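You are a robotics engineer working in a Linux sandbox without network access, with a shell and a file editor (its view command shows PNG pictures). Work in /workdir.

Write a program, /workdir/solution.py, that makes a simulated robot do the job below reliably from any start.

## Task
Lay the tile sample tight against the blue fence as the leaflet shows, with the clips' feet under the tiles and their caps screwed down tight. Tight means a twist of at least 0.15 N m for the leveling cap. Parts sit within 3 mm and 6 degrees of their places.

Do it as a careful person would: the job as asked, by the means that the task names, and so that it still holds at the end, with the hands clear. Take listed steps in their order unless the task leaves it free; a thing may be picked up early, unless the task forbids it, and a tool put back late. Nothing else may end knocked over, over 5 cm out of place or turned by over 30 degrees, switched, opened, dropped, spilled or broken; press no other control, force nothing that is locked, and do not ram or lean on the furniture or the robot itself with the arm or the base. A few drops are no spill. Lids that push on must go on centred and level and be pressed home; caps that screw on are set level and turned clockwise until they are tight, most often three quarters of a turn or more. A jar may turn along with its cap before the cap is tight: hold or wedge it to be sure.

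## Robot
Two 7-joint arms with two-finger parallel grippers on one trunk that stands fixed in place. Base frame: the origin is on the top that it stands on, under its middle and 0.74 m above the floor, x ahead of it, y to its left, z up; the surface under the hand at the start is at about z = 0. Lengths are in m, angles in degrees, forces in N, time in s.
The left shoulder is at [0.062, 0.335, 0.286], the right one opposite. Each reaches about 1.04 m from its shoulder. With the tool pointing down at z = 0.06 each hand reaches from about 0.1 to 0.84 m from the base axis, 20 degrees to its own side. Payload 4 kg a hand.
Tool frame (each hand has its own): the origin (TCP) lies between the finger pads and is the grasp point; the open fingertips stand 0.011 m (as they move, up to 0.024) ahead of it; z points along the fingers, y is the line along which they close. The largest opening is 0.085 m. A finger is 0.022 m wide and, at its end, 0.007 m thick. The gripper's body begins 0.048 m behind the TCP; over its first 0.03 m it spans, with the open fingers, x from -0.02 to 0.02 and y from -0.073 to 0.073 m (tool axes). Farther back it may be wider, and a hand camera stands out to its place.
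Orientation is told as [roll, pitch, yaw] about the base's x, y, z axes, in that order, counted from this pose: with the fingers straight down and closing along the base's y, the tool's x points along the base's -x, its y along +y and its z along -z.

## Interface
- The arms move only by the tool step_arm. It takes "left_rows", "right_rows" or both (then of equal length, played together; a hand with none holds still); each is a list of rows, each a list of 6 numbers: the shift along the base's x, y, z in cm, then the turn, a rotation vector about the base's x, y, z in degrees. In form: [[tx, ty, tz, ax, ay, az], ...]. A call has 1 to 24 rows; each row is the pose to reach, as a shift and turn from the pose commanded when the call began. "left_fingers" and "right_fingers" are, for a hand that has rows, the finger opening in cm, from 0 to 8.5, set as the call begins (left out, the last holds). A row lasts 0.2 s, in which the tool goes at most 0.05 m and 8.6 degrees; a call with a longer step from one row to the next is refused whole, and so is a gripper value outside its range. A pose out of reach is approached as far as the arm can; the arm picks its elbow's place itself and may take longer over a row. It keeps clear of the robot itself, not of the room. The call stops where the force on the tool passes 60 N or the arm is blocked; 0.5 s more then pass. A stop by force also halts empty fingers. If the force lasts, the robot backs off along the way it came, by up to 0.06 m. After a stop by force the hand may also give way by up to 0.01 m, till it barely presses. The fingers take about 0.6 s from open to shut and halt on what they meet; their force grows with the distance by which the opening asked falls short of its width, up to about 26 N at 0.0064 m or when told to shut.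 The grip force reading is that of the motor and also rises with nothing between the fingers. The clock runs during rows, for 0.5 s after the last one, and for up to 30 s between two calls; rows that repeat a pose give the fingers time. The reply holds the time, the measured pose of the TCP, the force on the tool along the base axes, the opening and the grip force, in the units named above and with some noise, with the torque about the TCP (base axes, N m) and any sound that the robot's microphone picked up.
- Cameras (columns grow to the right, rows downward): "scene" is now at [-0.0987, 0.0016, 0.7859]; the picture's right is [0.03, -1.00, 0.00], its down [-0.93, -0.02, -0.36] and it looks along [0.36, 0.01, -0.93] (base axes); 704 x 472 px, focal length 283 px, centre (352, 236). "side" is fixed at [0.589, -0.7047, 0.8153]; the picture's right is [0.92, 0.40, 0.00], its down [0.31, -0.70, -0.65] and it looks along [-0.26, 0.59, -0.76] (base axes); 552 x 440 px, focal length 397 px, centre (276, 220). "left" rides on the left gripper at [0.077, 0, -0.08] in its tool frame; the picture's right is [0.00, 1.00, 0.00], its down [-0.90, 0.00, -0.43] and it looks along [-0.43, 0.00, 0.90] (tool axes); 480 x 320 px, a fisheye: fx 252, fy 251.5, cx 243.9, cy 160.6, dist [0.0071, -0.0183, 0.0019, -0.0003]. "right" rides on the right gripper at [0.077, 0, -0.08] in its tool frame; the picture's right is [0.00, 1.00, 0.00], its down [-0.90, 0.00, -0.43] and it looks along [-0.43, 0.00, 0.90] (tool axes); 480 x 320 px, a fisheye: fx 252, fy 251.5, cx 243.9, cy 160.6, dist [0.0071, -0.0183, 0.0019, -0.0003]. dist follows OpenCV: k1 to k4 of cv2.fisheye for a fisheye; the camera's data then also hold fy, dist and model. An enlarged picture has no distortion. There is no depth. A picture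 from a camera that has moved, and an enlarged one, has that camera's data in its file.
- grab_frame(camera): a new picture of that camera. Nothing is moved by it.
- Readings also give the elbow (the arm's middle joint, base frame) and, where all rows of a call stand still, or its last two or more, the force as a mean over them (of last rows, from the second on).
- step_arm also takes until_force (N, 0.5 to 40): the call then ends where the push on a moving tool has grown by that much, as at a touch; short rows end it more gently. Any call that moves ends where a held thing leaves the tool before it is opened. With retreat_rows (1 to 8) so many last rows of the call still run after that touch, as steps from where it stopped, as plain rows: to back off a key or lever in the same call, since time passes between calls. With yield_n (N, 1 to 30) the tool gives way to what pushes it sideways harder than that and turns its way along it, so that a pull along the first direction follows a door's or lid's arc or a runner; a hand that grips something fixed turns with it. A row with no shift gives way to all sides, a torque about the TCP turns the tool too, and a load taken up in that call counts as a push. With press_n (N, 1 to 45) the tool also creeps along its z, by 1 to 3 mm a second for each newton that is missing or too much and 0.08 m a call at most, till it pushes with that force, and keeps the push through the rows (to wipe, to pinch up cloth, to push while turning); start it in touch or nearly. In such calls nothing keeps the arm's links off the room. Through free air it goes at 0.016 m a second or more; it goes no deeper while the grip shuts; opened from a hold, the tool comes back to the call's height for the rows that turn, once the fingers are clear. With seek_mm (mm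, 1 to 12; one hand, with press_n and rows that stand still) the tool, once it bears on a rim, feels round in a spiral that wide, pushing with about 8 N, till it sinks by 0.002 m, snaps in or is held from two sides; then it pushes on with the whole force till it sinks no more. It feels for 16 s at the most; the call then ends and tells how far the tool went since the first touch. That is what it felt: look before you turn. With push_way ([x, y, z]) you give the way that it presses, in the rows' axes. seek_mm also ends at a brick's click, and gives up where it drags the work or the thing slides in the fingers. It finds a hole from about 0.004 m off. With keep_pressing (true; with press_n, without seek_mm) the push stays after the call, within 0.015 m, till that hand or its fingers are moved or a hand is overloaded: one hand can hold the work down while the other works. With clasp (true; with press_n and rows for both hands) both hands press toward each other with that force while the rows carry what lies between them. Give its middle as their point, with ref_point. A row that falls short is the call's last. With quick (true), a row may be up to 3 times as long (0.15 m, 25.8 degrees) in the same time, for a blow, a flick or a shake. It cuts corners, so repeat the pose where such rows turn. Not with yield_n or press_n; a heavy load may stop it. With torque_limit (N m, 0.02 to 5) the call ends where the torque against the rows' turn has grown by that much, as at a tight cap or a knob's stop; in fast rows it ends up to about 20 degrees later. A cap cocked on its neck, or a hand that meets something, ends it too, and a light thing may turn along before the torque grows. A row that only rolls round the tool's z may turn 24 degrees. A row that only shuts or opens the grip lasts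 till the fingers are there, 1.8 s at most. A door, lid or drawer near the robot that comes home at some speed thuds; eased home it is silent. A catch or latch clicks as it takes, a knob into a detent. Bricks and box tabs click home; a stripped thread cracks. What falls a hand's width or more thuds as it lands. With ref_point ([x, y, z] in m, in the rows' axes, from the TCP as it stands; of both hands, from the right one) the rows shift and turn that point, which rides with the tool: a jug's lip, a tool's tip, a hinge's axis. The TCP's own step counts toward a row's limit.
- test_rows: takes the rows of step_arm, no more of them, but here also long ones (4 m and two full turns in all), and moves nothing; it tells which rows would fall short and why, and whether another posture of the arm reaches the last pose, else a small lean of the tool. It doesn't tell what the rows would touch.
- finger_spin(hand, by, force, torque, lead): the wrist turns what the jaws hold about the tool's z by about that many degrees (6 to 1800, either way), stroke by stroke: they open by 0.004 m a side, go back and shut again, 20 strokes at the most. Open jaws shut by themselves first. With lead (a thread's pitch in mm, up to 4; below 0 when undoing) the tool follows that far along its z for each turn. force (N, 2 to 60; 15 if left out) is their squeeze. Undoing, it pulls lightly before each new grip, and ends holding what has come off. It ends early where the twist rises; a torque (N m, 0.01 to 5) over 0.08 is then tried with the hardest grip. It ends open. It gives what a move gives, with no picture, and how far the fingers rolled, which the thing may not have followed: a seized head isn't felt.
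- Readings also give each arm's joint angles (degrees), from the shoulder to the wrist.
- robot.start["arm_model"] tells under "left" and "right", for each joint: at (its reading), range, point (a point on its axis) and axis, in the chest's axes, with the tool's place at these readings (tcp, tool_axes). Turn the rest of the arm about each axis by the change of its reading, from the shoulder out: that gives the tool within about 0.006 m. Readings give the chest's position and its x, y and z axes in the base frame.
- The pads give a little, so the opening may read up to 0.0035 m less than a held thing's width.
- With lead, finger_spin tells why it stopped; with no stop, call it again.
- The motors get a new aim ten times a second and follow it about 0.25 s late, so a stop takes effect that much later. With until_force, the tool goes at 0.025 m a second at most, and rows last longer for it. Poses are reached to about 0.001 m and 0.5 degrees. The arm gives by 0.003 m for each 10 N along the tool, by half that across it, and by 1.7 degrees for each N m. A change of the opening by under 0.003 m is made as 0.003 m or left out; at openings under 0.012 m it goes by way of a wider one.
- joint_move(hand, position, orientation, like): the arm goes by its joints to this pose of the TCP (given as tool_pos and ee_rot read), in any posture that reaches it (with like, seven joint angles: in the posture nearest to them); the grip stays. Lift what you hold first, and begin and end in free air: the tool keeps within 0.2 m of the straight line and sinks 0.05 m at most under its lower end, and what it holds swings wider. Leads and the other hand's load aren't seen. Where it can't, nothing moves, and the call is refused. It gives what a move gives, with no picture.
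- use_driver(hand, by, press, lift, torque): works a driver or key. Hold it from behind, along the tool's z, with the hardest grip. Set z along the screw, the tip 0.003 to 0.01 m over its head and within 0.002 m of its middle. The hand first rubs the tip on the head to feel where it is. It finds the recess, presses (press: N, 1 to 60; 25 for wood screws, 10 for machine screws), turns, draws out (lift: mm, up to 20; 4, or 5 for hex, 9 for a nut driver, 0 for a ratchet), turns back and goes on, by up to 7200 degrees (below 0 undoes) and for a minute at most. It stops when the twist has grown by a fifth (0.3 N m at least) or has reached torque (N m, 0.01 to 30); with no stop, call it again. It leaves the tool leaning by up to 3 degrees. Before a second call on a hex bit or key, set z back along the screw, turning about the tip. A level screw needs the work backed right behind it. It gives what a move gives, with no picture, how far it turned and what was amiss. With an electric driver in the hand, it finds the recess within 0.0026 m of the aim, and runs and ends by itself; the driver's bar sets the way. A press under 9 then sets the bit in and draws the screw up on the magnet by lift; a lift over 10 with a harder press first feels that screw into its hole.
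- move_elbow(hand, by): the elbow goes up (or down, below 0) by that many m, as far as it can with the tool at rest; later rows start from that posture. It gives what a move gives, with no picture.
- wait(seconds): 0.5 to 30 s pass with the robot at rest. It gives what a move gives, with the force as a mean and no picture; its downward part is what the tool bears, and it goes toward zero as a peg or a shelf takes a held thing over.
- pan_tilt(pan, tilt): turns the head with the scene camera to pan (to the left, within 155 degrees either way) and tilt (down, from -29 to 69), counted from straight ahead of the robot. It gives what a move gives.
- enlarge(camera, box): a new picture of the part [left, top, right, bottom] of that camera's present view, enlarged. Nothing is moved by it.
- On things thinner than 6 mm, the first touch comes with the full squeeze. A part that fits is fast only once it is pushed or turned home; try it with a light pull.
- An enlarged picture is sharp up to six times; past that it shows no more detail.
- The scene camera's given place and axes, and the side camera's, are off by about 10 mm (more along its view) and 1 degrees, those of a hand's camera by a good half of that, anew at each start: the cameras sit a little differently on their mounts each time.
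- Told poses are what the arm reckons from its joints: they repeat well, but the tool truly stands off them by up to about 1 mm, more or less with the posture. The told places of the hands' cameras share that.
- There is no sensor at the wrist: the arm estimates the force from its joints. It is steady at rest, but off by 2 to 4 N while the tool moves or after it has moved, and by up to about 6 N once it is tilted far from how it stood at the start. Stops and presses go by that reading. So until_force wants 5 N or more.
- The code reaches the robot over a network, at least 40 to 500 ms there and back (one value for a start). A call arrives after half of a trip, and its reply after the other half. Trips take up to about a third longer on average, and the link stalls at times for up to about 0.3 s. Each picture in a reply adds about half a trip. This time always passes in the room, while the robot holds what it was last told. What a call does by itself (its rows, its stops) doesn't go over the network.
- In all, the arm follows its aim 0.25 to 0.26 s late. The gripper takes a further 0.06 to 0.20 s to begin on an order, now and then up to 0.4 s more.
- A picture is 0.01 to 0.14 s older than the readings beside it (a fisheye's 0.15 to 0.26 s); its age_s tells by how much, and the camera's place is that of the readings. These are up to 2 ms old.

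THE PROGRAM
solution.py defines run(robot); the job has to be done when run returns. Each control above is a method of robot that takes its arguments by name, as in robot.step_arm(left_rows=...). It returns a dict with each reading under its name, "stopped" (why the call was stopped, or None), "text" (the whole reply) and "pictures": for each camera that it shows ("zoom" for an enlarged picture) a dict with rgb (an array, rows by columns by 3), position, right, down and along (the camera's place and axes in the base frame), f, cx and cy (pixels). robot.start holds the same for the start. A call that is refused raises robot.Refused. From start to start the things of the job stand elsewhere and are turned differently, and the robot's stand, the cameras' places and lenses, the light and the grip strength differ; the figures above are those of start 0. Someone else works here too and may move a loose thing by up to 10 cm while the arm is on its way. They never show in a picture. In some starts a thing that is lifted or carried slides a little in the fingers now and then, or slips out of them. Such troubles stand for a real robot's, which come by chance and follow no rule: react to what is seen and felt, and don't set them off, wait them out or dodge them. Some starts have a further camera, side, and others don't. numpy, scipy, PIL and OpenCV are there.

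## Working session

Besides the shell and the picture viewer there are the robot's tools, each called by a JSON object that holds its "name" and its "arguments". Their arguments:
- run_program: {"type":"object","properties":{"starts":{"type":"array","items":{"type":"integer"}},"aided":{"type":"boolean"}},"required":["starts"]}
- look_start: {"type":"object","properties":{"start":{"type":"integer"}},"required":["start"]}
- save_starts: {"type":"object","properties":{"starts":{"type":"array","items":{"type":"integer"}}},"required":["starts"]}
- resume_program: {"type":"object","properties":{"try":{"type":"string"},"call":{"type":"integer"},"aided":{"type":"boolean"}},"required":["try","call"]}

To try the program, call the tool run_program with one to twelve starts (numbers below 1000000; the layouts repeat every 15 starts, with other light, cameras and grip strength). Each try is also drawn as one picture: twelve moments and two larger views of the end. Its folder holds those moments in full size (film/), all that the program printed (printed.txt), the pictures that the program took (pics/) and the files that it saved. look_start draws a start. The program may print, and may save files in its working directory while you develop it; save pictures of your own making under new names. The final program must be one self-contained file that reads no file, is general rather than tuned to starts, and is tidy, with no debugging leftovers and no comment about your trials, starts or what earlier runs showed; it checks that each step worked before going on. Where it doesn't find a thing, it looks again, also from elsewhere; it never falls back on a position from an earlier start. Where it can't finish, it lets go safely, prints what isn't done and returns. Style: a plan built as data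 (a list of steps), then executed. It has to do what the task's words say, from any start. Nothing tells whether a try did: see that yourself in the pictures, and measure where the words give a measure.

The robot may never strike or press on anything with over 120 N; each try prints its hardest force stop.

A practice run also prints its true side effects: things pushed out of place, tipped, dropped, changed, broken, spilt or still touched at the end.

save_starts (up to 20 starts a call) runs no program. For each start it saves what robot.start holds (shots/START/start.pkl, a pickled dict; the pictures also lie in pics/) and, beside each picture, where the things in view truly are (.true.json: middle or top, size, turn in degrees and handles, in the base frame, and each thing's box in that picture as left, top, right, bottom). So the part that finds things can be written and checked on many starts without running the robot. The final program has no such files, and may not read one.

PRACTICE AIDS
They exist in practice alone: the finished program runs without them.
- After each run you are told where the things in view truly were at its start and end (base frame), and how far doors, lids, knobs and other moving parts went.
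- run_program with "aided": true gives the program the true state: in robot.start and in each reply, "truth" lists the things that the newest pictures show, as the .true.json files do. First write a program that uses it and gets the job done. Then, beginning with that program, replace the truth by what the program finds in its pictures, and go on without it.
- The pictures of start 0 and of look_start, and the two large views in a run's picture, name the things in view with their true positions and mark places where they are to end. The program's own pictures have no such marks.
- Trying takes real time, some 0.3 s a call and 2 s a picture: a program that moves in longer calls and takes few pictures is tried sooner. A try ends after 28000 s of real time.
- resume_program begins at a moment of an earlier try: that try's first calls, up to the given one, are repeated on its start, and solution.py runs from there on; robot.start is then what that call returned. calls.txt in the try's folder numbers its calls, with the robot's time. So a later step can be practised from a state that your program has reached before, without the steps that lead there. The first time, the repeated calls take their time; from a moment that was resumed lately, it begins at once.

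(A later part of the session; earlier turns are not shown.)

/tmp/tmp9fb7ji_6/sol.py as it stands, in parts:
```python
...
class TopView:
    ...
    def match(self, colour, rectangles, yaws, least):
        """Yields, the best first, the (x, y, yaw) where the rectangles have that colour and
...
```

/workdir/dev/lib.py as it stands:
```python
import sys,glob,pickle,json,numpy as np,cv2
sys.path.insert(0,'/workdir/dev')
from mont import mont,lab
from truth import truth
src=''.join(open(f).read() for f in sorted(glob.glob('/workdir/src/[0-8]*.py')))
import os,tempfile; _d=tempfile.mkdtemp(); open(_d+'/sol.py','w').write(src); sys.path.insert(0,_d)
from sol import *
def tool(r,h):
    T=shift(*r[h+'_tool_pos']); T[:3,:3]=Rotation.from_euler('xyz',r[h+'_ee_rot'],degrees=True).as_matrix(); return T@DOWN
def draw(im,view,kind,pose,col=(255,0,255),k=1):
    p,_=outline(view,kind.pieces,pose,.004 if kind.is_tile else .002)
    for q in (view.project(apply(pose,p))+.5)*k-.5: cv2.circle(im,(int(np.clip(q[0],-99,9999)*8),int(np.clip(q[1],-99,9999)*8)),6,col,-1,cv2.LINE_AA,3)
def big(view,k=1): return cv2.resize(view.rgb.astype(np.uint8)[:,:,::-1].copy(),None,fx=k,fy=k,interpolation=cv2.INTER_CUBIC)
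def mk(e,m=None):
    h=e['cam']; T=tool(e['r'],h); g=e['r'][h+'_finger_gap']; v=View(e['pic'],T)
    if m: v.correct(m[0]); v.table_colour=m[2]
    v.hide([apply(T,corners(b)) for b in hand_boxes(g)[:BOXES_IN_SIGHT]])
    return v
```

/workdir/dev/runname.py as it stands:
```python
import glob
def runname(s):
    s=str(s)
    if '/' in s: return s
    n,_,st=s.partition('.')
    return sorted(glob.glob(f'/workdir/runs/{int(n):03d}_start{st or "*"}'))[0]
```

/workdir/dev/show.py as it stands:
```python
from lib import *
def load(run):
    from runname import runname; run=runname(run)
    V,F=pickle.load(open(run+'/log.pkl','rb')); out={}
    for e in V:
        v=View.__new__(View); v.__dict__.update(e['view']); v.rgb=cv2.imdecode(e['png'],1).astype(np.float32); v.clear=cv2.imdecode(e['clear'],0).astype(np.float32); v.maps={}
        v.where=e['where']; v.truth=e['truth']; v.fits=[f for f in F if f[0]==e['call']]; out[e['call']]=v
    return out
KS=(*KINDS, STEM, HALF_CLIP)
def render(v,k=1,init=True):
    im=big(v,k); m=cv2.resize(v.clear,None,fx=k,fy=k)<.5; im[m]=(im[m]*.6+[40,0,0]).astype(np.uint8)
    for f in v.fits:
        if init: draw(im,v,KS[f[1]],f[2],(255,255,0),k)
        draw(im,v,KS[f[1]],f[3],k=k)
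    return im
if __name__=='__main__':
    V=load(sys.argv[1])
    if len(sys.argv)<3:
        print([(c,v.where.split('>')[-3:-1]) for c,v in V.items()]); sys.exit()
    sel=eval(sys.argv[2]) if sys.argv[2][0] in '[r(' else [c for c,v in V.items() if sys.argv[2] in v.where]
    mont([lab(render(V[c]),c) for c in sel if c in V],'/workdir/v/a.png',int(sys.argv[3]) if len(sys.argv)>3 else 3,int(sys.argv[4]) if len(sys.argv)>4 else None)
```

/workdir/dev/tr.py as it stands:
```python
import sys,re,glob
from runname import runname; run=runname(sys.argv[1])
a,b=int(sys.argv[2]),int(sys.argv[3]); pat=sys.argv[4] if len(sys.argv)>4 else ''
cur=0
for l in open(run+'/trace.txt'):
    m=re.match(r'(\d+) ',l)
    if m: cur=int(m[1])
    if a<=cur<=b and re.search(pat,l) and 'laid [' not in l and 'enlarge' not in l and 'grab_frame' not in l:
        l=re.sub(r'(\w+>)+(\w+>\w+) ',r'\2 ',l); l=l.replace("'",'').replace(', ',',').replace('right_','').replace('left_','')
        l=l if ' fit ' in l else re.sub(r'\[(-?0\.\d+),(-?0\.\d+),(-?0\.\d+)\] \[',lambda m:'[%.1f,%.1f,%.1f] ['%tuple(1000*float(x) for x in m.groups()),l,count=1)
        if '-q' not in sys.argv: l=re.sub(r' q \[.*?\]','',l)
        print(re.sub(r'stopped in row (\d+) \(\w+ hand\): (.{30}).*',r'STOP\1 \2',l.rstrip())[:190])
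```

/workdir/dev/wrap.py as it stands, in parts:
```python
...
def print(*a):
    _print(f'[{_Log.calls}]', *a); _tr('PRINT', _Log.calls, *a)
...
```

```bash
cd /workdir; uptime; for s in 11 13 14; do echo "--- $s"; grep -E "=====|PRINT|EXAMINED|REFUSED|test_rows|INJECT|direct False" runs/032_start$s/trace.txt | cut -c1-190; done
```

```text
 14:30:56 up  9:31,  0 users,  load average: 0.00, 0.02, 1.38
--- 11
===== step 0 look over the table call 0 t 0 real 0
===== step 1 lay a green tile against the fence call 64 t 106 real 105
===== step 2 lay a green tile against the fence call 97 t 164 real 156
===== step 3 slide a clip under the first row call 134 t 224 real 209
INJECT 145 clip 3 13
PRINT 147 Setback in "slide a clip under the first row": the clip slipped out of the fingers.
===== recover call 147 t 241 real 227
EXAMINED 160 clip [0.217, -0.132, 0.02] [('cl', [0.206, -0.122, 0.009], 100)] [] truth ([0.206, -0.122, 0.008], 98)
TAKE 163 right ('cl', [0.206, -0.122, 0.009], 100) lean 13 slant 90 width 0.0023 opening 0.022 direct False
EXAMINED 192 clip [0.395, -0.19, 0.02] [] [] truth ([0.409, -0.213, 0.008], 98)
EXAMINED 212 clip [0.434, -0.25, 0.02] [] [] truth ([0.445, -0.268, 0.008], 98)
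EXAMINED 306 clip [0.566, -0.47, 0.02] [] [] truth ([0.587, -0.483, 0.008], 98)
PRINT 370 Giving up: no clip is to be found where a hand can take it.
PRINT 370 Not done: lay a green tile against the fence; lay a green tile against the fence; slide a clip under the first row; slide a clip under the first row; lay the cream tile; slide a cl
--- 13
===== step 0 look over the table call 0 t 0 real 0
===== step 1 lay a green tile against the fence call 65 t 107 real 114
INJECT 76 green tile 3 12
PRINT 78 Setback in "lay a green tile against the fence": the green tile slipped out of the fingers.
===== recover call 78 t 131 real 134
EXAMINED 92 green tile [0.667, 0.42, 0.02] [('gr', [0.662, 0.411, 0.011], 7)] [] truth ([0.661, 0.411, 0.011], 6)
TAKE 94 left ('gr', [0.662, 0.411, 0.011], 7) lean 7 slant 0 width 0.0496 opening 0.068 direct False
PRINT 96 Setback in "lay a green tile against the fence": the green tile is no longer where it was.
===== recover call 96 t 154 real 156
EXAMINED 110 green tile [0.681, 0.47, 0.02] [('gr', [0.691, 0.5, 0.005])] [] truth ([0.691, 0.5, 0.005], 0)
===== step 1 lay a green tile against the fence call 110 t 169 real 171
===== step 2 lay a green tile against the fence call 143 t 219 real 218
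INJECT 155 green tile 3 11
PRINT 157 Setback in "lay a green tile against the fence": the green tile slipped out of the fingers.
===== recover call 157 t 237 real 235
EXAMINED 171 green tile [0.358, 0.348, 0.02] [('gr', [0.354, 0.346, 0.005])] [] truth ([0.353, 0.346, 0.005], 0)
===== step 1 lay a green tile against the fence call 171 t 257 real 254
===== step 2 lay a green tile against the fence call 174 t 260 real 257
===== step 3 slide a clip under the first row call 206 t 307 real 297
===== step 4 slide a clip under the first row call 228 t 336 real 325
INJECT 239 clip 10 11
PRINT 241 Setback in "slide a clip under the first row": the clip slipped out of the fingers.
===== recover call 241 t 354 real 342
EXAMINED 256 clip [0.33, 0.169, 0.02] [('cl', [0.321, 0.17, 0.023], 105)] [] truth ([0.321, 0.17, 0.022], 103)
TAKE 258 left ('cl', [0.321, 0.17, 0.023], 105) lean 0 slant 105 width 0.0097 opening 0.030 direct False
EXAMINED 285 clip [0.314, -0.039, 0.02] [] [] truth ([0.341, -0.039, 0.008], 98)
EXAMINED 305 clip [0.385, -0.038, 0.02] [] [] truth ([0.408, -0.025, 0.008], 98)
EXAMINED 320 clip [0.411, -0.0, 0.02] [] [] truth ([0.443, 0.015, 0.008], 98)
EXAMINED 342 clip [0.485, 0.062, 0.02] [] [] truth ([0.497, 0.071, 0.008], 98)
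EXAMINED 357 clip [0.487, 0.067, 0.02] [] [] truth ([0.52, 0.096, 0.008], 98)
EXAMINED 382 clip [0.564, 0.153, 0.02] [] [] truth ([0.578, 0.163, 0.008], 98)
EXAMINED 426 clip [0.589, 0.192, 0.02] [('cl', [0.589, 0.176, 0.008], 97)] [] truth ([0.589, 0.176, 0.008], 98)
EXAMINED 439 clip [-0.069, -0.089, 0.02] [('cl', [-0.066, -0.086, 0.023])] [] truth ([-0.066, -0.086, 0.023], 0)
===== step 1 lay a green tile against the fence call 439 t 703 real 693
===== step 2 lay a green tile against the fence call 442 t 710 real 697
===== step 3 slide a clip under the first row call 445 t 712 real 699
===== step 4 slide a clip under the first row call 448 t 714 real 701
INJECT 474 clip 8 9
PRINT 476 Setback in "slide a clip under the first row": the clip slipped out of the fingers.
===== recover call 476 t 755 real 735
EXAMINED 490 clip [0.302, 0.206, 0.02] [('cl', [0.299, 0.203, 0.022], 104)] [] truth ([0.299, 0.203, 0.022], 104)
TAKE 492 left ('cl', [0.299, 0.203, 0.022], 104) lean 48 slant 56 width 0.0097 opening 0.030 direct False
EXAMINED 518 clip [0.599, 0.357, 0.02] [('cl', [0.6, 0.36, 0.023])] [] truth ([0.6, 0.359, 0.023], 0)
TAKE 520 left ('cl', [0.589, 0.176, 0.008], 97) lean 25 slant 90 width 0.0023 opening 0.022 direct False
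EXAMINED 547 clip [0.553, 0.304, 0.02] [('cl', [0.548, 0.3, 0.008], 99)] [] truth ([0.548, 0.3, 0.008], 98)
TAKE 551 left ('cl', [0.548, 0.3, 0.008], 99) lean 40 slant 59 width 0.0097 opening 0.030 direct False
EXAMINED 579 clip [0.522, 0.321, 0.02] [('cl', [0.52, 0.32, 0.023])] [] truth ([0.52, 0.32, 0.023], 0)
===== step 1 lay a green tile against the fence call 579 t 917 real 880
===== step 2 lay a green tile against the fence call 584 t 928 real 887
===== step 3 slide a clip under the first row call 587 t 930 real 890
===== step 4 slide a clip under the first row call 590 t 932 real 892
===== step 5 lay the cream tile call 612 t 958 real 921
===== step 6 slide a clip under the cream tile call 644 t 1283 real 5491
===== step 7 slide a clip under the cream tile call 666 t 1314 real 5524
===== step 8 lay a green tile in the last row call 693 t 1359 real 5565
===== step 9 lay a green tile in the last row call 729 t 1428 real 5632
===== step 10 put on a cap and run it down call 771 t 1500 real 5707
INJECT 782 cap 12 15
PRINT 784 Setback in "put on a cap and run it down": the cap slipped out of the fingers.
===== recover call 784 t 1522 real 5730
EXAMINED 799 cap [0.464, 0.13, 0.02] [('ca', [0.464, 0.131, 0.04], 0)] [] truth ([0.464, 0.131, 0.039], 0)
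TAKE 801 left ('ca', [0.464, 0.131, 0.04], 0) lean 0 slant 0 width 0.0263 opening 0.048 direct False
===== step 1 lay a green tile against the fence call 813 t 1563 real 5776
===== step 2 lay a green tile against the fence call 816 t 1566 real 5780
===== step 3 slide a clip under the first row call 819 t 1569 real 5783
===== step 4 slide a clip under the first row call 819 t 1569 real 5783
===== step 5 lay the cream tile call 819 t 1569 real 5783
===== step 6 slide a clip under the cream tile call 822 t 1571 real 5785
===== step 7 slide a clip under the cream tile call 822 t 1571 real 5785
===== step 8 lay a green tile in the last row call 822 t 1571 real 5785
===== step 9 lay a green tile in the last row call 825 t 1574 real 5788
===== step 10 put on a cap and run it down call 828 t 1576 real 5791
===== step 11 put on a cap and run it down call 868 t 1663 real 5902
INJECT 880 cap 4 29
PRINT 882 Setback in "put on a cap and run it down": the cap slipped out of the fingers.
===== recover call 882 t 1685 real 5926
EXAMINED 897 cap [0.285, -0.03, 0.02] [('ca', [0.286, -0.027, 0.014])] [] truth ([0.285, -0.027, 0.014], 0)
===== step 1 lay a green tile against the fence call 897 t 1709 real 5949
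===== step 2 lay a green tile against the fence call 901 t 1717 real 5955
===== step 3 slide a clip under the first row call 904 t 1719 real 5958
===== step 4 slide a clip under the first row call 904 t 1719 real 5958
===== step 5 lay the cream tile call 904 t 1719 real 5958
===== step 6 slide a clip under the cream tile call 920 t 1740 real 5985
===== step 7 slide a clip under the cream tile call 920 t 1740 real 5985
===== step 8 lay a green tile in the last row call 920 t 1740 real 5985
===== step 9 lay a green tile in the last row call 923 t 1743 real 5988
===== step 11 put on a cap and run it down call 926 t 1745 real 5990
===== step 12 put on a cap and run it down call 962 t 1820 real 6082
===== step 13 put on a cap and run it down call 1003 t 1913 real 6204
===== step 14 screw a cap tight call 1039 t 1988 real 6298
--- 14
===== step 0 look over the table call 0 t 0 real 0
===== step 1 lay a green tile against the fence call 64 t 98 real 101
===== step 2 lay a green tile against the fence call 98 t 154 real 151
INJECT 110 green tile 24 25
PRINT 112 Setback in "lay a green tile against the fence": the green tile slipped out of the fingers.
===== recover call 112 t 176 real 173
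EXAMINED 126 green tile [0.349, 0.081, 0.02] [] [('laid', 1)] truth ([0.35, 0.086, 0.02], 0)
===== step 1 lay a green tile against the fence call 126 t 195 real 191
===== step 2 lay a green tile against the fence call 129 t 200 real 195
===== step 3 slide a clip under the first row call 147 t 222 real 214
===== step 4 slide a clip under the first row call 169 t 250 real 242
INJECT 181 clip 7 8
PRINT 183 Setback in "slide a clip under the first row": the clip slipped out of the fingers.
===== recover call 183 t 268 real 259
EXAMINED 198 clip [0.266, 0.075, 0.02] [('cl', [0.264, 0.068, 0.025], 102)] [] truth ([0.264, 0.068, 0.025], 102)
TAKE 201 left ('cl', [0.264, 0.068, 0.025], 102) lean 48 slant 54 width 0.0097 opening 0.030 direct False
EXAMINED 230 clip [0.444, -0.078, 0.02] [('cl', [0.441, -0.078, 0.023])] [] truth ([0.441, -0.079, 0.023], 0)
===== step 1 lay a green tile against the fence call 230 t 344 real 324
===== step 2 lay a green tile against the fence call 234 t 351 real 329
===== step 3 slide a clip under the first row call 237 t 353 real 331
===== step 4 slide a clip under the first row call 240 t 355 real 334
INJECT 251 clip 5 6
PRINT 253 Setback in "slide a clip under the first row": the clip slipped out of the fingers.
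===== recover call 253 t 371 real 350
EXAMINED 268 clip [0.333, 0.06, 0.02] [('cl', [0.342, 0.057, 0.031], 76)] [] truth ([0.342, 0.057, 0.031], 77)
TAKE 270 left ('cl', [0.342, 0.057, 0.031], 76) lean 32 slant 44 width 0.0097 opening 0.030 direct False
===== step 1 lay a green tile against the fence call 282 t 417 real 392
===== step 2 lay a green tile against the fence call 286 t 422 real 396
===== step 3 slide a clip under the first row call 289 t 424 real 398
===== step 4 slide a clip under the first row call 292 t 426 real 400
===== step 5 lay the cream tile call 314 t 452 real 425
===== step 6 slide a clip under the cream tile call 347 t 501 real 472
===== step 7 slide a clip under the cream tile call 369 t 531 real 502
===== step 8 lay a green tile in the last row call 391 t 560 real 528
INJECT 403 green tile 21 26
PRINT 405 Setback in "lay a green tile in the last row": the green tile slipped out of the fingers.
===== recover call 405 t 583 real 549
EXAMINED 418 green tile [0.246, 0.28, 0.02] [('gr', [0.243, 0.28, 0.027], 4)] [] truth ([0.243, 0.28, 0.028], 3)
TAKE 421 left ('gr', [0.243, 0.28, 0.027], 4) lean 20 slant 24 width 0.0496 opening 0.068 direct False
===== step 1 lay a green tile against the fence call 436 t 626 real 587
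===== step 2 lay a green tile against the fence call 440 t 630 real 590
===== step 3 slide a clip under the first row call 443 t 632 real 592
===== step 4 slide a clip under the first row call 443 t 632 real 592
===== step 5 lay the cream tile call 443 t 632 real 592
===== step 6 slide a clip under the cream tile call 446 t 634 real 594
===== step 7 slide a clip under the cream tile call 449 t 636 real 596
===== step 8 lay a green tile in the last row call 452 t 638 real 598
===== step 9 lay a green tile in the last row call 486 t 694 real 645
TAKE 489 right ('gr', [0.093, 0.242, 0.005]) lean 34 slant 34 width 0.0496 opening 0.068 direct False
PRINT 491 Setback in "lay a green tile in the last row": the green tile is no longer where it was.
===== recover call 491 t 700 real 651
EXAMINED 506 green tile [0.099, 0.24, 0.02] [('gr', [0.09, 0.241, 0.005])] [] truth ([0.091, 0.242, 0.005], 0)
===== step 1 lay a green tile against the fence call 506 t 720 real 668
===== step 2 lay a green tile against the fence call 509 t 724 real 670
===== step 3 slide a clip under the first row call 512 t 726 real 672
===== step 4 slide a clip under the first row call 512 t 726 real 672
===== step 5 lay the cream tile call 512 t 726 real 672
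===== step 6 slide a clip under the cream tile call 515 t 727 real 674
===== step 7 slide a clip under the cream tile call 515 t 727 real 674
===== step 8 lay a green tile in the last row call 518 t 729 real 676
===== step 9 lay a green tile in the last row call 521 t 731 real 678
TAKE 524 right ('gr', [0.092, 0.242, 0.005]) lean 34 slant 34 width 0.0496 opening 0.068 direct False
===== step 10 put on a cap and run it down call 570 t 801 real 740
===== step 11 put on a cap and run it down call 608 t 871 real 817
===== step 12 put on a cap and run it down call 646 t 943 real 901
===== step 13 put on a cap and run it down call 690 t 1206 real 5529
===== step 14 screw a cap tight call 732 t 1298 real 5636
```

View /workdir/runs/032_start11/film.png

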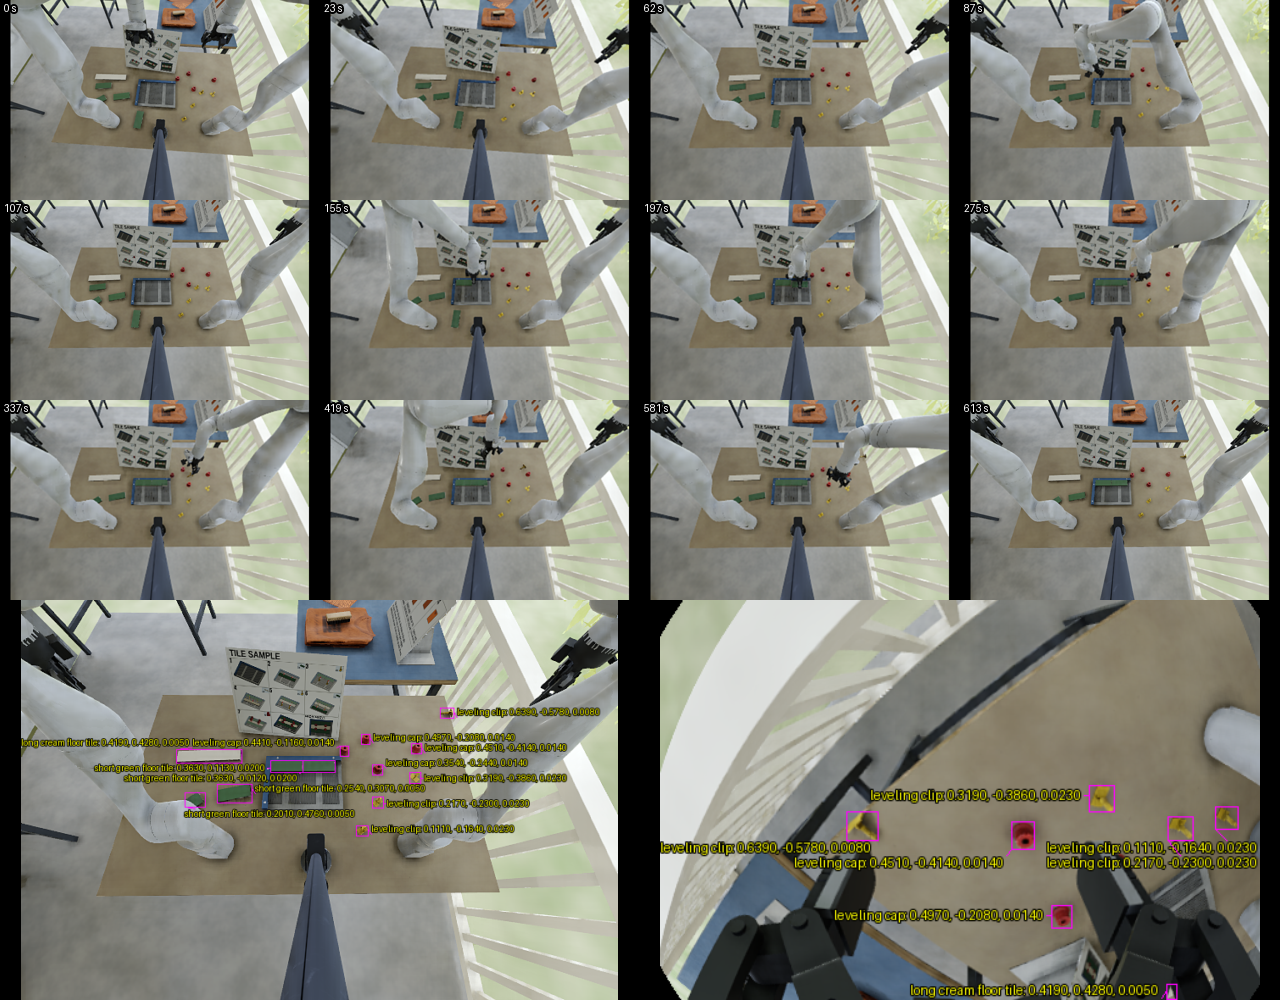

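```bash
cd /workdir && python3 dev/tr.py 32.11 160 196; python3 - <<'E'
import sys; sys.path.insert(0,'dev')
from show import *
import re
for run,a,b,p0 in (('32.11',150,374,(.206,-.122)),('32.13',250,560,(.321,.17))):
    V=load(run); T={}
    for l in open('runs/032_start%s/trace.txt'%run[3:]):
        m=re.match(r'(\d+) (\d+)s',l)
        if m: T[int(m[1])]=int(m[2])
    print(run)
    for c,v in V.items():
        if a<=c<=b and v.truth:
            for t in v.truth:
                if t['name']=='leveling clip' and t['tilt']>20: print(c,T[max(k for k in T if k<=c)],t['centre'],t['yaw'],t['tilt'],end=' | ')
    print()
E
```

```text
EXAMINED 160 clip [217.0,-132.0,20.0] [(cl,[0.206,-0.122,0.009],100)] [] truth ([0.206,-0.122,0.008],98)
161 261s R route>mend_posture 0 {hand: right,by: 0.2} [206.6,-132.1,110.1] [0.1,-0.1,-0.2] F [0.9,-0.8,-1.8] Tz 0.13 g 0.0707
163 266s R travel>follow 20 {fingers: 2.23} [210.8,-144.5,111.8] [9.9,-7.6,-127.9] F [0.4,-2.1,-0.7] Tz 0.11 g 0.0227
TAKE 163 right (cl,[0.206,-0.122,0.009],100) lean 13 slant 90 width 0.0023 opening 0.022 direct False
164 268s R take>follow 5 {fingers: 2.23} [211.2,-144.2,57.8] [10.2,-8.0,-128.4] F [2.0,-0.1,-0.7] Tz 0.1 g 0.0227
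    fit clip agree 0.80 sight 1.00 moved [0.6,-0.3,0.0] [0.0,0.0,0.1] err [0.8,-0.2,0.9] yaw 0.5 tilt 79.9/98
166 270s R lower>bear 6 {until_force: 6.0} [211.4,-143.9,34.3] [10.2,-8.0,-128.4] F [1.3,0.3,-0.5] Tz 0.3 g 0.0227
167 271s R take>fingers 1 {fingers: 0} [211.1,-144.0,34.7] [10.1,-8.0,-128.3] F [0.6,0.0,1.0] Tz 0.32 g 0.0032
168 273s R glide>follow 5  [211.1,-144.4,113.0] [10.2,-8.0,-128.4] F [2.2,-0.7,-1.0] Tz -0.1 g 0.0032
170 275s R travel>follow 5  [343.7,-168.3,112.1] [10.2,0.0,-141.0] F [1.5,-1.0,-0.8] Tz 0.11 g 0.0032
    fit clip agree 0.64 sight 0.74 moved [1.9,0.6,-0.1] [0.2,-0.3,0.1] err [0.9,1.4,4.7] yaw -21.1 tilt 79.8/100
    fit clip agree 0.84 sight 0.75 moved [1.7,-1.0,-4.5] [-3.1,3.8,-0.9] err [0.7,-0.2,0.3] yaw -22.0 tilt 79.8/100
173 278s R travel>follow 6  [381.0,-204.8,115.4] [10.2,0.1,-146.0] F [2.8,-2.2,-0.2] Tz -0.06 g 0.0032
    fit clip agree 0.83 sight 0.76 moved [0.0,0.0,-0.0] [-0.4,0.6,-0.1] err [1.1,-0.0,0.6] yaw -22.1 tilt 79.8/100
    fit clip agree 0.77 sight 0.79 moved [0.2,0.1,-0.2] [-1.5,2.3,-0.5] err [1.3,0.0,0.4] yaw -22.5 tilt 79.8/100
175 280s R glide>follow 5  [380.3,-205.3,61.0] [10.0,0.6,-146.1] F [0.5,0.6,-1.8] Tz 0.05 g 0.0032
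176 283s R lower>bear 7 {until_force: 6.0} [381.1,-204.4,36.7] [10.0,0.7,-146.0] F [1.2,-0.8,0.5] Tz 0.31 g 0.0032 STOP7 the force on the tool changed 
177 284s R release>fingers 1 {fingers: 2.12} [381.2,-204.4,36.6] [10.0,0.7,-146.0] F [1.2,-0.7,0.0] Tz 0.31 g 0.0208
178 285s R glide>follow 5  [380.7,-205.3,98.1] [10.0,0.7,-146.0] F [0.7,-1.1,-1.1] Tz 0.03 g 0.0208
180 287s R travel>follow 4 {fingers: 7.0} [358.1,-205.3,189.8] [0.0,0.2,-140.1] F [2.4,1.6,-0.6] Tz -0.07 g 0.0705
183 290s R travel>follow 4 {fingers: 7.0} [378.1,-203.9,110.1] [-0.1,-0.1,-140.1] F [0.8,-0.8,-0.7] Tz 0.12 g 0.0705
186 295s R travel>follow 21 {fingers: 7.0} [393.3,-199.9,110.2] [-0.3,-0.1,79.9] F [1.0,-0.9,-2.4] Tz 0.06 g 0.0705
188 297s R route>mend_posture 0 {hand: right,by: 0.2} [393.4,-200.0,110.2] [-0.2,-0.1,80.0] F [1.7,-1.1,-0.6] Tz 0.11 g 0.0705
190 303s R travel>follow 24 {fingers: 7.0} [388.5,-188.2,110.2] [0.2,0.1,-115.2] F [2.9,-0.9,0.1] Tz 0.1 g 0.0705
191 306s R travel>follow 12 {fingers: 7.0} [386.1,-183.0,109.8] [0.1,-0.1,-40.1] F [2.3,-0.6,-1.7] Tz -0.12 g 0.0705
EXAMINED 192 clip [395.0,-190.0,20.0] [] [] truth ([0.409,-0.213,0.008],98)
194 313s R park>follow 24  [453.1,-439.6,251.9] [-0.4,0.3,152.7] F [2.4,-1.5,-1.6] Tz 0.07 g 0.0705
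195 317s R park>follow 16  [397.0,-612.6,340.0] [0.0,-0.1,50.0] F [1.4,-0.5,-0.4] Tz 0.09 g 0.0705
196 pan_tilt search>overview {pan: 0,tilt: 68}
32.11
151 245 [0.206, -0.122, 0.008] 143.0 98 | 154 247 [0.206, -0.122, 0.008] 143.0 98 | 157 253 [0.206, -0.122, 0.008] 143.0 98 | 160 257 [0.206, -0.122, 0.008] 143.0 98 | 165 268 [0.206, -0.122, 0.008] 143.0 98 | 171 275 [0.347, -0.144, 0.084] 152.0 100 | 174 278 [0.386, -0.181, 0.087] 147.0 100 | 181 287 [0.391, -0.186, 0.008] 123.0 98 | 184 290 [0.394, -0.19, 0.008] 123.0 98 | 187 295 [0.399, -0.198, 0.008] 123.0 98 | 192 306 [0.409, -0.213, 0.008] 123.0 98 | 197 317 [0.421, -0.231, 0.008] 123.0 98 | 198 317 [0.421, -0.231, 0.008] 123.0 98 | 201 328 [0.43, -0.245, 0.008] 123.0 98 | 204 331 [0.433, -0.249, 0.008] 123.0 98 | 208 338 [0.44, -0.259, 0.008] 123.0 98 | 212 344 [0.445, -0.268, 0.008] 123.0 98 | 215 348 [0.449, -0.274, 0.008] 123.0 98 | 221 359 [0.459, -0.289, 0.008] 123.0 98 | 226 365 [0.465, -0.298, 0.008] 123.0 98 | 231 371 [0.471, -0.307, 0.008] 123.0 98 | 236 377 [0.477, -0.315, 0.008] 123.0 98 | 241 384 [0.484, -0.326, 0.008] 123.0 98 | 244 389 [0.488, -0.333, 0.008] 123.0 98 | 247 392 [0.491, -0.338, 0.008] 123.0 98 | 250 398 [0.497, -0.346, 0.008] 123.0 98 | 253 404 [0.503, -0.355, 0.008] 123.0 98 | 256 410 [0.508, -0.364, 0.008] 123.0 98 | 259 415 [0.513, -0.37, 0.008] 123.0 98 | 262 419 [0.517, -0.376, 0.008] 123.0 98 | 269 435 [0.532, -0.399, 0.008] 123.0 98 | 274 444 [0.541, -0.412, 0.008] 123.0 98 | 279 452 [0.548, -0.424, 0.008] 123.0 98 | 282 458 [0.554, -0.433, 0.008] 123.0 98 | 287 466 [0.562, -0.444, 0.008] 123.0 98 | 290 470 [0.565, -0.449, 0.008] 123.0 98 | 295 476 [0.571, -0.458, 0.008] 123.0 98 | 298 479 [0.574, -0.463, 0.008] 123.0 98 | 302 486 [0.581, -0.474, 0.008] 123.0 98 | 306 493 [0.587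, -0.483, 0.008] 123.0 98 | 311 502 [0.596, -0.496, 0.008] 123.0 98 | 314 506 [0.6, -0.502, 0.008] 123.0 98 | 317 509 [0.603, -0.507, 0.008] 123.0 98 | 320 515 [0.609, -0.515, 0.008] 123.0 98 | 324 523 [0.616, -0.526, 0.008] 123.0 98 | 329 531 [0.624, -0.538, 0.008] 123.0 98 | 334 539 [0.631, -0.549, 0.008] 123.0 98 | 337 543 [0.635, -0.555, 0.008] 123.0 98 | 342 551 [0.642, -0.566, 0.008] 123.0 98 | 345 556 [0.647, -0.574, 0.008] 121.0 98 | 351 569 [0.639, -0.578, 0.008] 90.0 98 | 356 579 [0.639, -0.578, 0.008] 90.0 98 | 359 584 [0.639, -0.578, 0.008] 90.0 98 | 363 592 [0.639, -0.578, 0.008] 90.0 98 | 367 596 [0.639, -0.578, 0.008] 90.0 98 | 370 602 [0.639, -0.578, 0.008] 90.0 98 | 
32.13
251 366 [0.321, 0.17, 0.022] -14.0 103 | 256 377 [0.321, 0.17, 0.022] -14.0 103 | 260 384 [0.321, 0.17, 0.022] -14.0 103 | 266 393 [0.296, -0.04, 0.086] -4.0 98 | 274 403 [0.306, -0.039, 0.008] -1.0 98 | 277 405 [0.311, -0.039, 0.008] -1.0 98 | 280 411 [0.321, -0.039, 0.008] -1.0 98 | 285 422 [0.341, -0.039, 0.008] -1.0 98 | 290 431 [0.358, -0.039, 0.008] 0.0 98 | 291 431 [0.359, -0.039, 0.008] 0.0 98 | 294 443 [0.379, -0.039, 0.008] 0.0 98 | 297 446 [0.384, -0.039, 0.008] 0.0 98 | 300 452 [0.395, -0.039, 0.008] 0.0 98 | 305 463 [0.408, -0.025, 0.008] 3.0 98 | 309 471 [0.419, -0.012, 0.008] 8.0 98 | 312 475 [0.423, -0.007, 0.008] 10.0 98 | 315 481 [0.43, 0.0, 0.008] 13.0 98 | 320 492 [0.443, 0.015, 0.008] 19.0 98 | 328 514 [0.47, 0.042, 0.008] 30.0 98 | 331 517 [0.474, 0.046, 0.008] 32.0 98 | 334 520 [0.477, 0.05, 0.008] 33.0 98 | 337 526 [0.484, 0.057, 0.008] 35.0 98 | 342 536 [0.497, 0.071, 0.008] 38.0 98 | 346 541 [0.503, 0.077, 0.008] 39.0 98 | 349 544 [0.506, 0.081, 0.008] 40.0 98 | 353 551 [0.514, 0.09, 0.008] 42.0 98 | 357 556 [0.52, 0.096, 0.008] 43.0 98 | 361 569 [0.535, 0.113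, 0.008] 45.0 98 | 364 575 [0.542, 0.121, 0.008] 45.0 98 | 367 578 [0.545, 0.125, 0.008] 46.0 98 | 370 583 [0.551, 0.131, 0.008] 46.0 98 | 373 588 [0.557, 0.138, 0.008] 47.0 98 | 377 595 [0.565, 0.147, 0.008] 47.0 98 | 382 607 [0.578, 0.163, 0.008] 48.0 98 | 386 614 [0.586, 0.172, 0.008] 48.0 98 | 389 619 [0.589, 0.176, 0.008] 49.0 98 | 392 623 [0.589, 0.176, 0.008] 49.0 98 | 395 626 [0.589, 0.176, 0.008] 49.0 98 | 399 634 [0.589, 0.176, 0.008] 49.0 98 | 402 641 [0.589, 0.176, 0.008] 49.0 98 | 407 650 [0.589, 0.176, 0.008] 49.0 98 | 410 654 [0.589, 0.176, 0.008] 49.0 98 | 415 663 [0.589, 0.176, 0.008] 49.0 98 | 418 667 [0.589, 0.176, 0.008] 49.0 98 | 422 674 [0.589, 0.176, 0.008] 49.0 98 | 426 679 [0.589, 0.176, 0.008] 49.0 98 | 429 685 [0.589, 0.176, 0.008] 49.0 98 | 432 688 [0.589, 0.176, 0.008] 49.0 98 | 436 697 [0.589, 0.176, 0.008] 49.0 98 | 439 703 [0.589, 0.176, 0.008] 49.0 98 | 442 710 [0.589, 0.176, 0.008] 49.0 98 | 445 712 [0.589, 0.176, 0.008] 49.0 98 | 448 714 [0.589, 0.176, 0.008] 49.0 98 | 451 719 [0.589, 0.176, 0.008] 49.0 98 | 453 721 [0.589, 0.176, 0.008] 49.0 98 | 459 730 [0.589, 0.176, 0.008] 49.0 98 | 466 740 [0.589, 0.176, 0.008] 49.0 98 | 468 743 [0.589, 0.176, 0.008] 49.0 98 | 480 757 [0.589, 0.176, 0.008] 49.0 98 | 480 757 [0.299, 0.203, 0.022] -147.0 104 | 483 762 [0.589, 0.176, 0.008] 49.0 98 | 483 762 [0.299, 0.203, 0.022] -147.0 104 | 486 768 [0.589, 0.176, 0.008] 49.0 98 | 486 768 [0.299, 0.203, 0.022] -147.0 104 | 490 776 [0.589, 0.176, 0.008] 49.0 98 | 490 776 [0.299, 0.203, 0.022] -147.0 104 | 494 782 [0.589, 0.176, 0.008] 49.0 98 | 494 782 [0.299, 0.203, 0.022] -147.0 104 | 500 794 [0.589, 0.176, 0.008] 49.0 98 | 507 804 [0.589, 0.176, 0.008] 49.0 98 | 510 807 [0.589, 0.176, 0.008] 49.0 98 | 514 814 [0.589, 0.176, 0.008] 49.0 98 | 518 820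 [0.589, 0.176, 0.008] 49.0 98 | 522 826 [0.589, 0.176, 0.008] 49.0 98 | 529 835 [0.55, 0.3, 0.095] 131.0 100 | 536 843 [0.548, 0.3, 0.008] 53.0 98 | 539 846 [0.548, 0.3, 0.008] 53.0 98 | 542 851 [0.548, 0.3, 0.008] 53.0 98 | 547 861 [0.548, 0.3, 0.008] 53.0 98 | 553 873 [0.548, 0.3, 0.008] 53.0 98 | 
```

```bash
cd /workdir && python3 dev/show.py 32.11 "range(150,215)" 4 300
```

```text
(no output)
```

View /workdir/v/a.png

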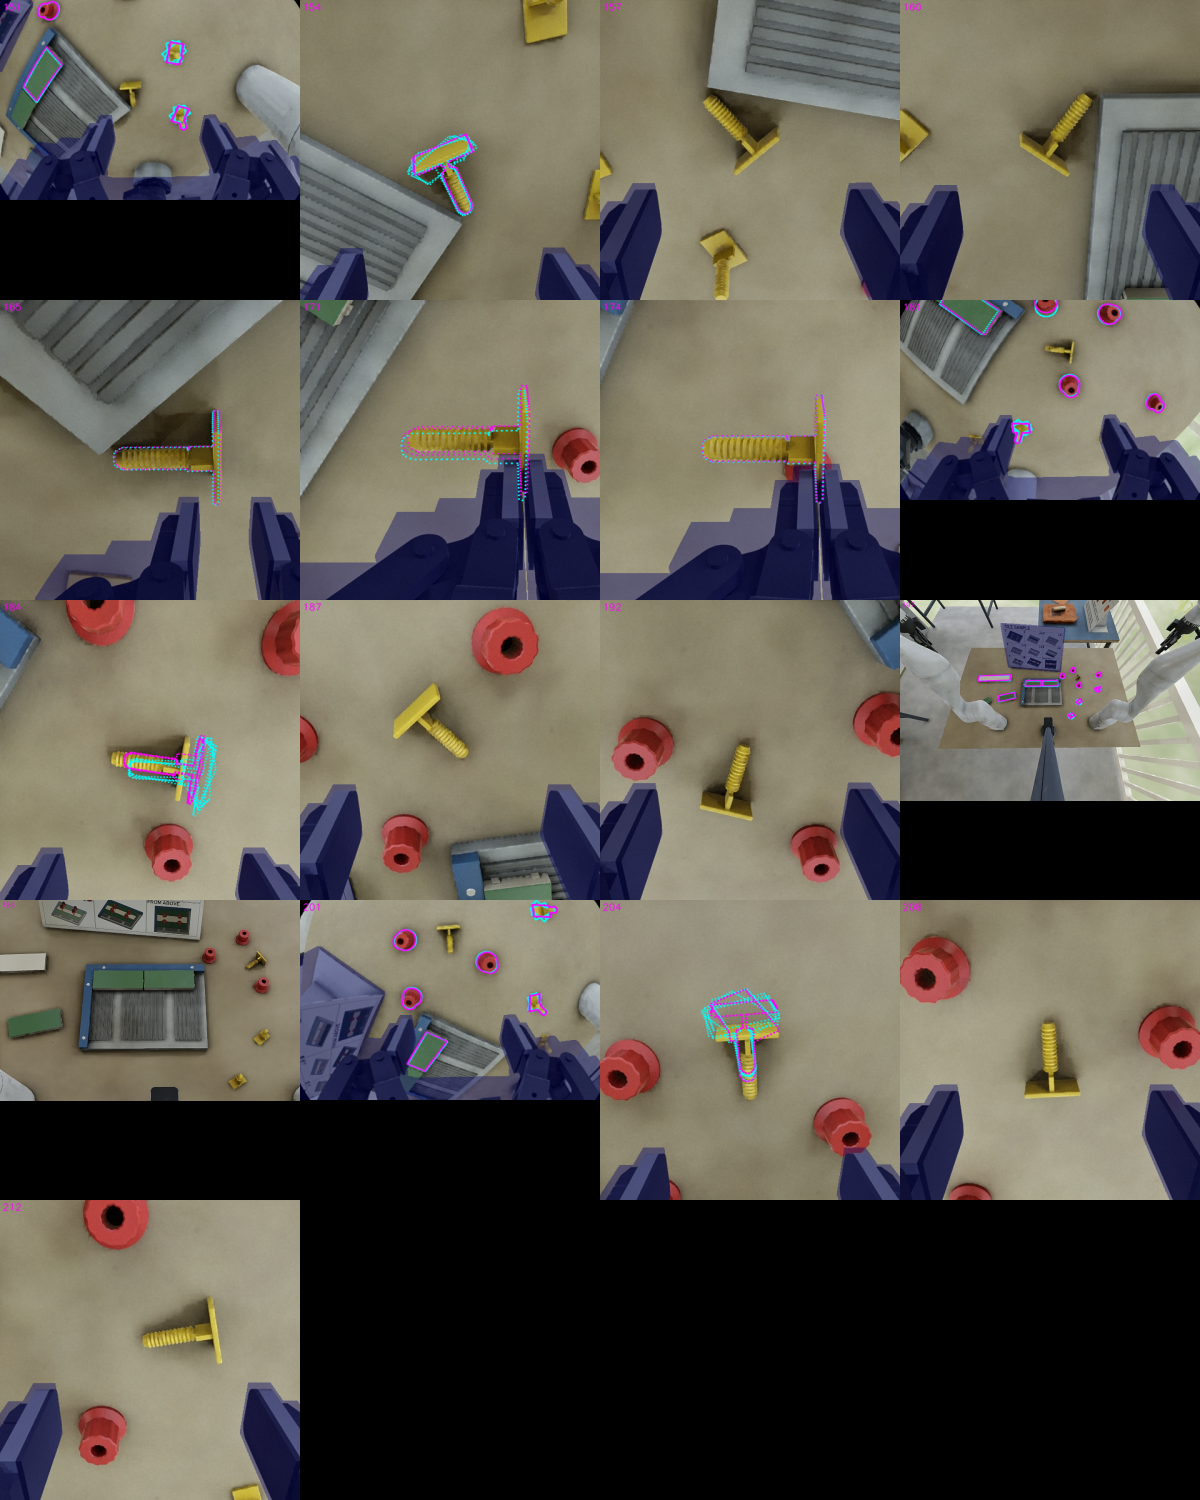

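```bash
cd /workdir && cat start0/pics/000_left.json; echo; python3 - <<'E'
import pickle,glob
d=pickle.load(open(sorted(glob.glob('shots/*/start.pkl'))[0],'rb')); print([k for k in d if 'left' not in k and 'right' not in k]); print({k:v for k,v in d['pictures']['left'].items() if k!='rgb'})
E
ls runs/032_start11/pics | head -8; f=$(ls runs/032_start11/pics/*zoom*.json 2>/dev/null | head -1); [ -n "$f" ] && cat $f; echo; python3 dev/tr.py 32.14 486 492; python3 dev/show.py 32.14 "[488,491,523,526]" 2 500; cat dev/fake.py dev/fake2.py
```

```text
{"position": [0.4654, 0.0296, 0.3709], "right": [0.0004, 1.0, -0.0006], "down": [0.9026, -0.0001, 0.4305], "along": [0.4305, -0.0007, -0.9026], "f": 252.0, "cx": 243.9, "cy": 160.6, "fy": 251.5, "dist": [0.0071, -0.0183, 0.0019, -0.0003], "model": "fisheye", "age_s": 0.209}
['stopped', 'text', 'time_s', 'chest position', 'chest axes', 'head pan, tilt', 'pictures', 'arm_model']
{'position': array([0.4654, 0.0296, 0.3709]), 'right': array([ 4.e-04,  1.e+00, -6.e-04]), 'down': array([ 9.026e-01, -1.000e-04,  4.305e-01]), 'along': array([ 4.305e-01, -7.000e-04, -9.026e-01]), 'f': 252.0, 'cx': 243.9, 'cy': 160.6, 'fy': 251.5, 'dist': array([ 0.0071, -0.0183,  0.0019, -0.0003]), 'model': 'fisheye', 'age_s': 0.209}
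000_left.json
000_left.png
000_right.json
000_right.png
000_scene.json
000_scene.png
000_side.json
000_side.png
{"position": [-0.0975, 0.0001, 0.7867], "right": [0.0016, -1.0, 0.0], "down": [-0.9274, -0.0015, -0.3742], "along": [0.3742, 0.0006, -0.9274], "f": 844.6, "cx": 406.7, "cy": 303.2, "age_s": 0.091}
    fit green tile agree 0.94 sight 0.94 moved [-0.8,0.2,0.0] [0.0,0.0,0.2] err [-0.4,-0.4,0.5] yaw 0.4 tilt 0.0/0
===== step 9 lay a green tile in the last row call 486 t 694 real 645
488 697s R travel>follow 6 {fingers: 6.8} [177.5,248.8,103.9] [0.1,-34.2,-175.4] F [-2.3,-1.8,1.4] Tz -0.23 g 0.0675
TAKE 489 right (gr,[0.093,0.242,0.005]) lean 34 slant 34 width 0.0496 opening 0.068 direct False
490 700s R take>follow 7 {fingers: 6.8} [135.4,245.3,35.7] [0.2,-34.2,-174.9] F [-1.9,-2.2,0.8] Tz -0.32 g 0.0675
    fit green tile agree 0.57 sight 1.00 moved [-1.0,0.2,0.0] [0.0,0.0,-0.1] err [1.0,-0.2,0.0] yaw 0.1 tilt 0.0/0
PRINT 491 Setback in "lay a green tile in the last row": the green tile is no longer where it was.
===== recover call 491 t 700 real 651
492 701s R let_go>fingers 1 {fingers: 7.75} [135.5,245.3,35.9] [0.1,-34.1,-174.9] F [-1.9,-2.2,0.9] Tz -0.32 g 0.0775
from lib import *
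import sol,time,traceback
KN={'short green floor tile':GREEN,'long cream floor tile':CREAM,'leveling clip':CLIP,'leveling cap':CAP}
BOARDS=pickle.load(open('dev/boards.pkl','rb'))
class Fake:
    class Refused(Exception): pass
    def __init__(s,n):
        s.start=pickle.load(open(f'shots/{n}/start.pkl','rb')); s.T={h:tool(s.start,h) for h in SIDES}; s.g={h:.085 for h in SIDES}; s.t=0; s.calls=0; s.width=0; s.jm=0
    def reply(s):
        r={'stopped':None,'text':'every row is in reach'}
        for h in SIDES:
            P=Posture(h,s.T[h]); r[h+'_tool_pos']=s.T[h][:3,3].tolist(); r[h+'_ee_rot']=Rotation.from_matrix((s.T[h]@DOWN)[:3,:3]).as_euler('xyz',degrees=True)
            r[h+'_finger_gap']=s.g[h]; r[h+'_torque']=[0,0,0]; r[h+'_joint angles']=P.joints[0]; r[h+'_elbow']=P.elbows[0]
        s.calls+=1; s.t+=.3
        return r
    def step_arm(s,**k):
        for h in SIDES:
            if h+'_rows' in k:
                rows=np.array(k[h+'_rows']); assert len(rows)<=24
                Ts=[s.T[h]]+[placed(turn(*r[3:])@s.T[h],s.T[h][:3,3]+r[:3]/100) for r in rows]
                for a,b in zip(Ts,Ts[1:]):
                    w=turn_vector(inv(a)@b); dd=np.linalg.norm((a-b)[:3,3])
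                    assert dd<=.05 and (np.linalg.norm(w)<=8.6 or (np.linalg.norm(w[:2])<.5 and abs(w[2])<=24 and dd<.002)),(dd,w)
                if not Posture(h,Ts[1:]).possible.all(): print('   impossible row',[f.name for f in traceback.extract_stack()][2:-2],h,Posture(h,Ts[1:]).joints[~Posture(h,Ts[1:]).possible][0].round())
                s.T[h]=Ts[-1]; s.t+=.2*len(rows)+.5
                if 'press_n' in k and len(rows)>6: s.T[h]=shift(z=-.0016)@s.T[h]
                if h+'_fingers' in k: s.g[h]=k[h+'_fingers']/100 or s.width
        r=s.reply()
        if 'torque_limit' in k: r['stopped']='asked'
        return r
    def test_rows(s,**k): return s.reply()
    def move_elbow(s,**k): return s.reply()
    def joint_move(s,hand,position,orientation,like):
        s.T[hand]=tool({hand+'_tool_pos':position,hand+'_ee_rot':orientation},hand); s.jm+=1; s.t+=14; return s.reply()
class V:
    def __init__(s,arm): s.carrier=arm.pose
    def hide(s,*a,**k): pass
    def without(s,*a): return s
Arm.picture=lambda a,*x:V(a)
sol.fit=lambda views,kind,pose,*a,**k:Fit(pose,1,1)
sol.print=lambda *a:None
class J(Job):
    def survey(s):
        for a in s.arms: s.park(a)
        s.board,s.table,s.leaflet=BOARDS[s.n]
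        for a in s.arms:
            for spot,h,roll in CALIBRATION_VIEWS: s.view_point(apply(s.board,spot),h,[a],roll=roll)
            a.board=s.board
        s.loose=[Part(KN[t['name']],flat(*t['centre'][:2],0,t['yaw']+90)) for t in truth(s.n) if t['name'] in KN]
    def look(s,arm,p): return list(s.loose)
    def search(s,k,n): raise Trouble('no grasp '+k.name)
    def tighten(s,place):
        s.true_up(); arm,_=s.reach_cap(place); arm.rise()
    def shove(s,arm,pose,gap,way,d,*a):
        if lean(pose)>1 or d>.045 and pose[2,3]<.03: s.notes.append(f'[{arm.side[0]}push{lean(pose):.0f},{d:.3f}]')
        super().shove(arm,pose,gap,way,d,*a)
    def take(s,g):
        s.robot.width=g.grip.width
        s.notes.append(f"{g.arm.side[0].upper()}{g.part.kind.name[:2]}{round(slant(g.grip.pose)) or ''}{'' if g.direct else '*'}"); super().take(g)
_routes=sol.routes
def routes2(ob,start,goal,gap,load):
    k=0
    for p in _routes(ob,start,goal,gap,load): k+=1; yield p
    if not k:
        print('  no route',ob.side,polar(ob.side,start).round(2),polar(ob.side,goal).round(2),Posture(ob.side,[start,goal]).joints.round().tolist(),ob.room([start],gap,load,-1),ob.room([goal],gap,load,-1))
        for t in (0,1,-1):
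            a=sweep(ob.side,start,goal,t,0,CRUISE,extremes(gap,load)); P=Posture(ob.side,a)
            print(t,P.is_smooth(),P.joints[:,6].round().astype(int)[::2],[round(ob.room([p],gap,load,-1)*1000) for p in a][::2])
sol.routes=routes2
for n in eval(sys.argv[1]) if __name__=='__main__' else []:
    r=Fake(n); j=J(r); j.n=n; j.notes=[]; t0=time.time()
    try:
        for st in PLAN:
            f=getattr(J,st.action.__name__); f(j,*[st.place]*(st.place is not None))
    except Exception as e:
        print('FAIL',st.text,repr(e)); 
        if not isinstance(e,(Trouble,Setback)): traceback.print_exc()
    print(n,len(j.loose),' '.join(j.notes),'| sim',round(r.t),'calls',r.calls,'jm',r.jm,'cpu',round(time.time()-t0),flush=True)
# random toppled parts, offline: can they be stood up?
from fake import *
import collections
rng=np.random.default_rng(int(sys.argv[2]) if len(sys.argv)>2 else 0)
class J2(J):
    def find_missing(s):
        for p in s.missing:
            s.notes.append('rest%.0f'%np.degrees(np.arccos(p.pose[2,2])))
            s.loose.append(Part(p.kind,flat(*p.middle[:2],0,heading(p.pose))) if p.pose[2,2]>.8 else p)
        s.missing=[]
    def take(s,g):
        s.notes.append(f'lean{lean(g.pose):.0f}w{g.grip.width*1000:.0f}'); super().take(g)
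stat=collections.Counter()
for i in range(int(sys.argv[1])):
    n=rng.integers(15); r=Fake(n); j=J2(r); j.n=n; j.notes=[]; j.board,j.table,j.leaflet=BOARDS[n]
    for a in j.arms: j.park(a); a.board=j.board
    allp=[Part(KN[t['name']],flat(*t['centre'][:2],0,t['yaw']+90)) for t in truth(n) if t['name'] in KN]
    k=rng.choice([2,3,5,6,9,10,11,12]); place=PLACES[k]; kind=place.kind
    for p in PLACES[:k]:
        j.laid[p]=p.pose; allp.remove(next(q for q in allp if q.kind is p.kind))
    own=next(q for q in allp if q.kind is kind); allp.remove(own); j.loose=allp
    R=turn(z=rng.uniform(0,360))@turn(x=rng.choice([100,100,180] if kind is CAP else [98]))
    for _ in range(1000):
        u=rng.random(); xy=own.middle*(1-u)+u*apply(j.board,place.pose[:3,3])+rng.normal(0,.03,3); b=apply(inv(j.board),xy)
        z=0 if not on_board(j.board,xy) else TILE_TOP if 0<b[1]<.25 and 0<b[0]<max(t.x for t in j.tiles())+.025 else RIB_TOP
        part=Part(kind,shift(*xy[:2],z-apply(R,kind.hull)[:,2].min())@R)
        ob=j.obstacles(j.arms[0]); c=apply(part.pose,kind.hull)
        if ob.tree.query(c[c[:,2]>z+.004])[0].min()>.0045 and (z or not on_board(j.board,c)): break
    j.loose.append(part); t0=time.time(); r.t=0
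    try: j.tidy(); res='ok' if all(p.stands for p in j.loose) else 'STUCK'
    except (Trouble,Setback) as e: res=repr(e)
    stat[res]+=1
    print(i,n,k,kind.name,'board',(b[:2]*1000).round(),z,'yaw',round(np.degrees(np.arctan2(*(inv(j.board)@part.pose)[1::-1,2]))),'tilt',round(np.degrees(np.arccos(np.clip(R[2,2],-1,1)))),res,' '.join(j.notes),'cpu',round(time.time()-t0),flush=True)
print(stat)
```

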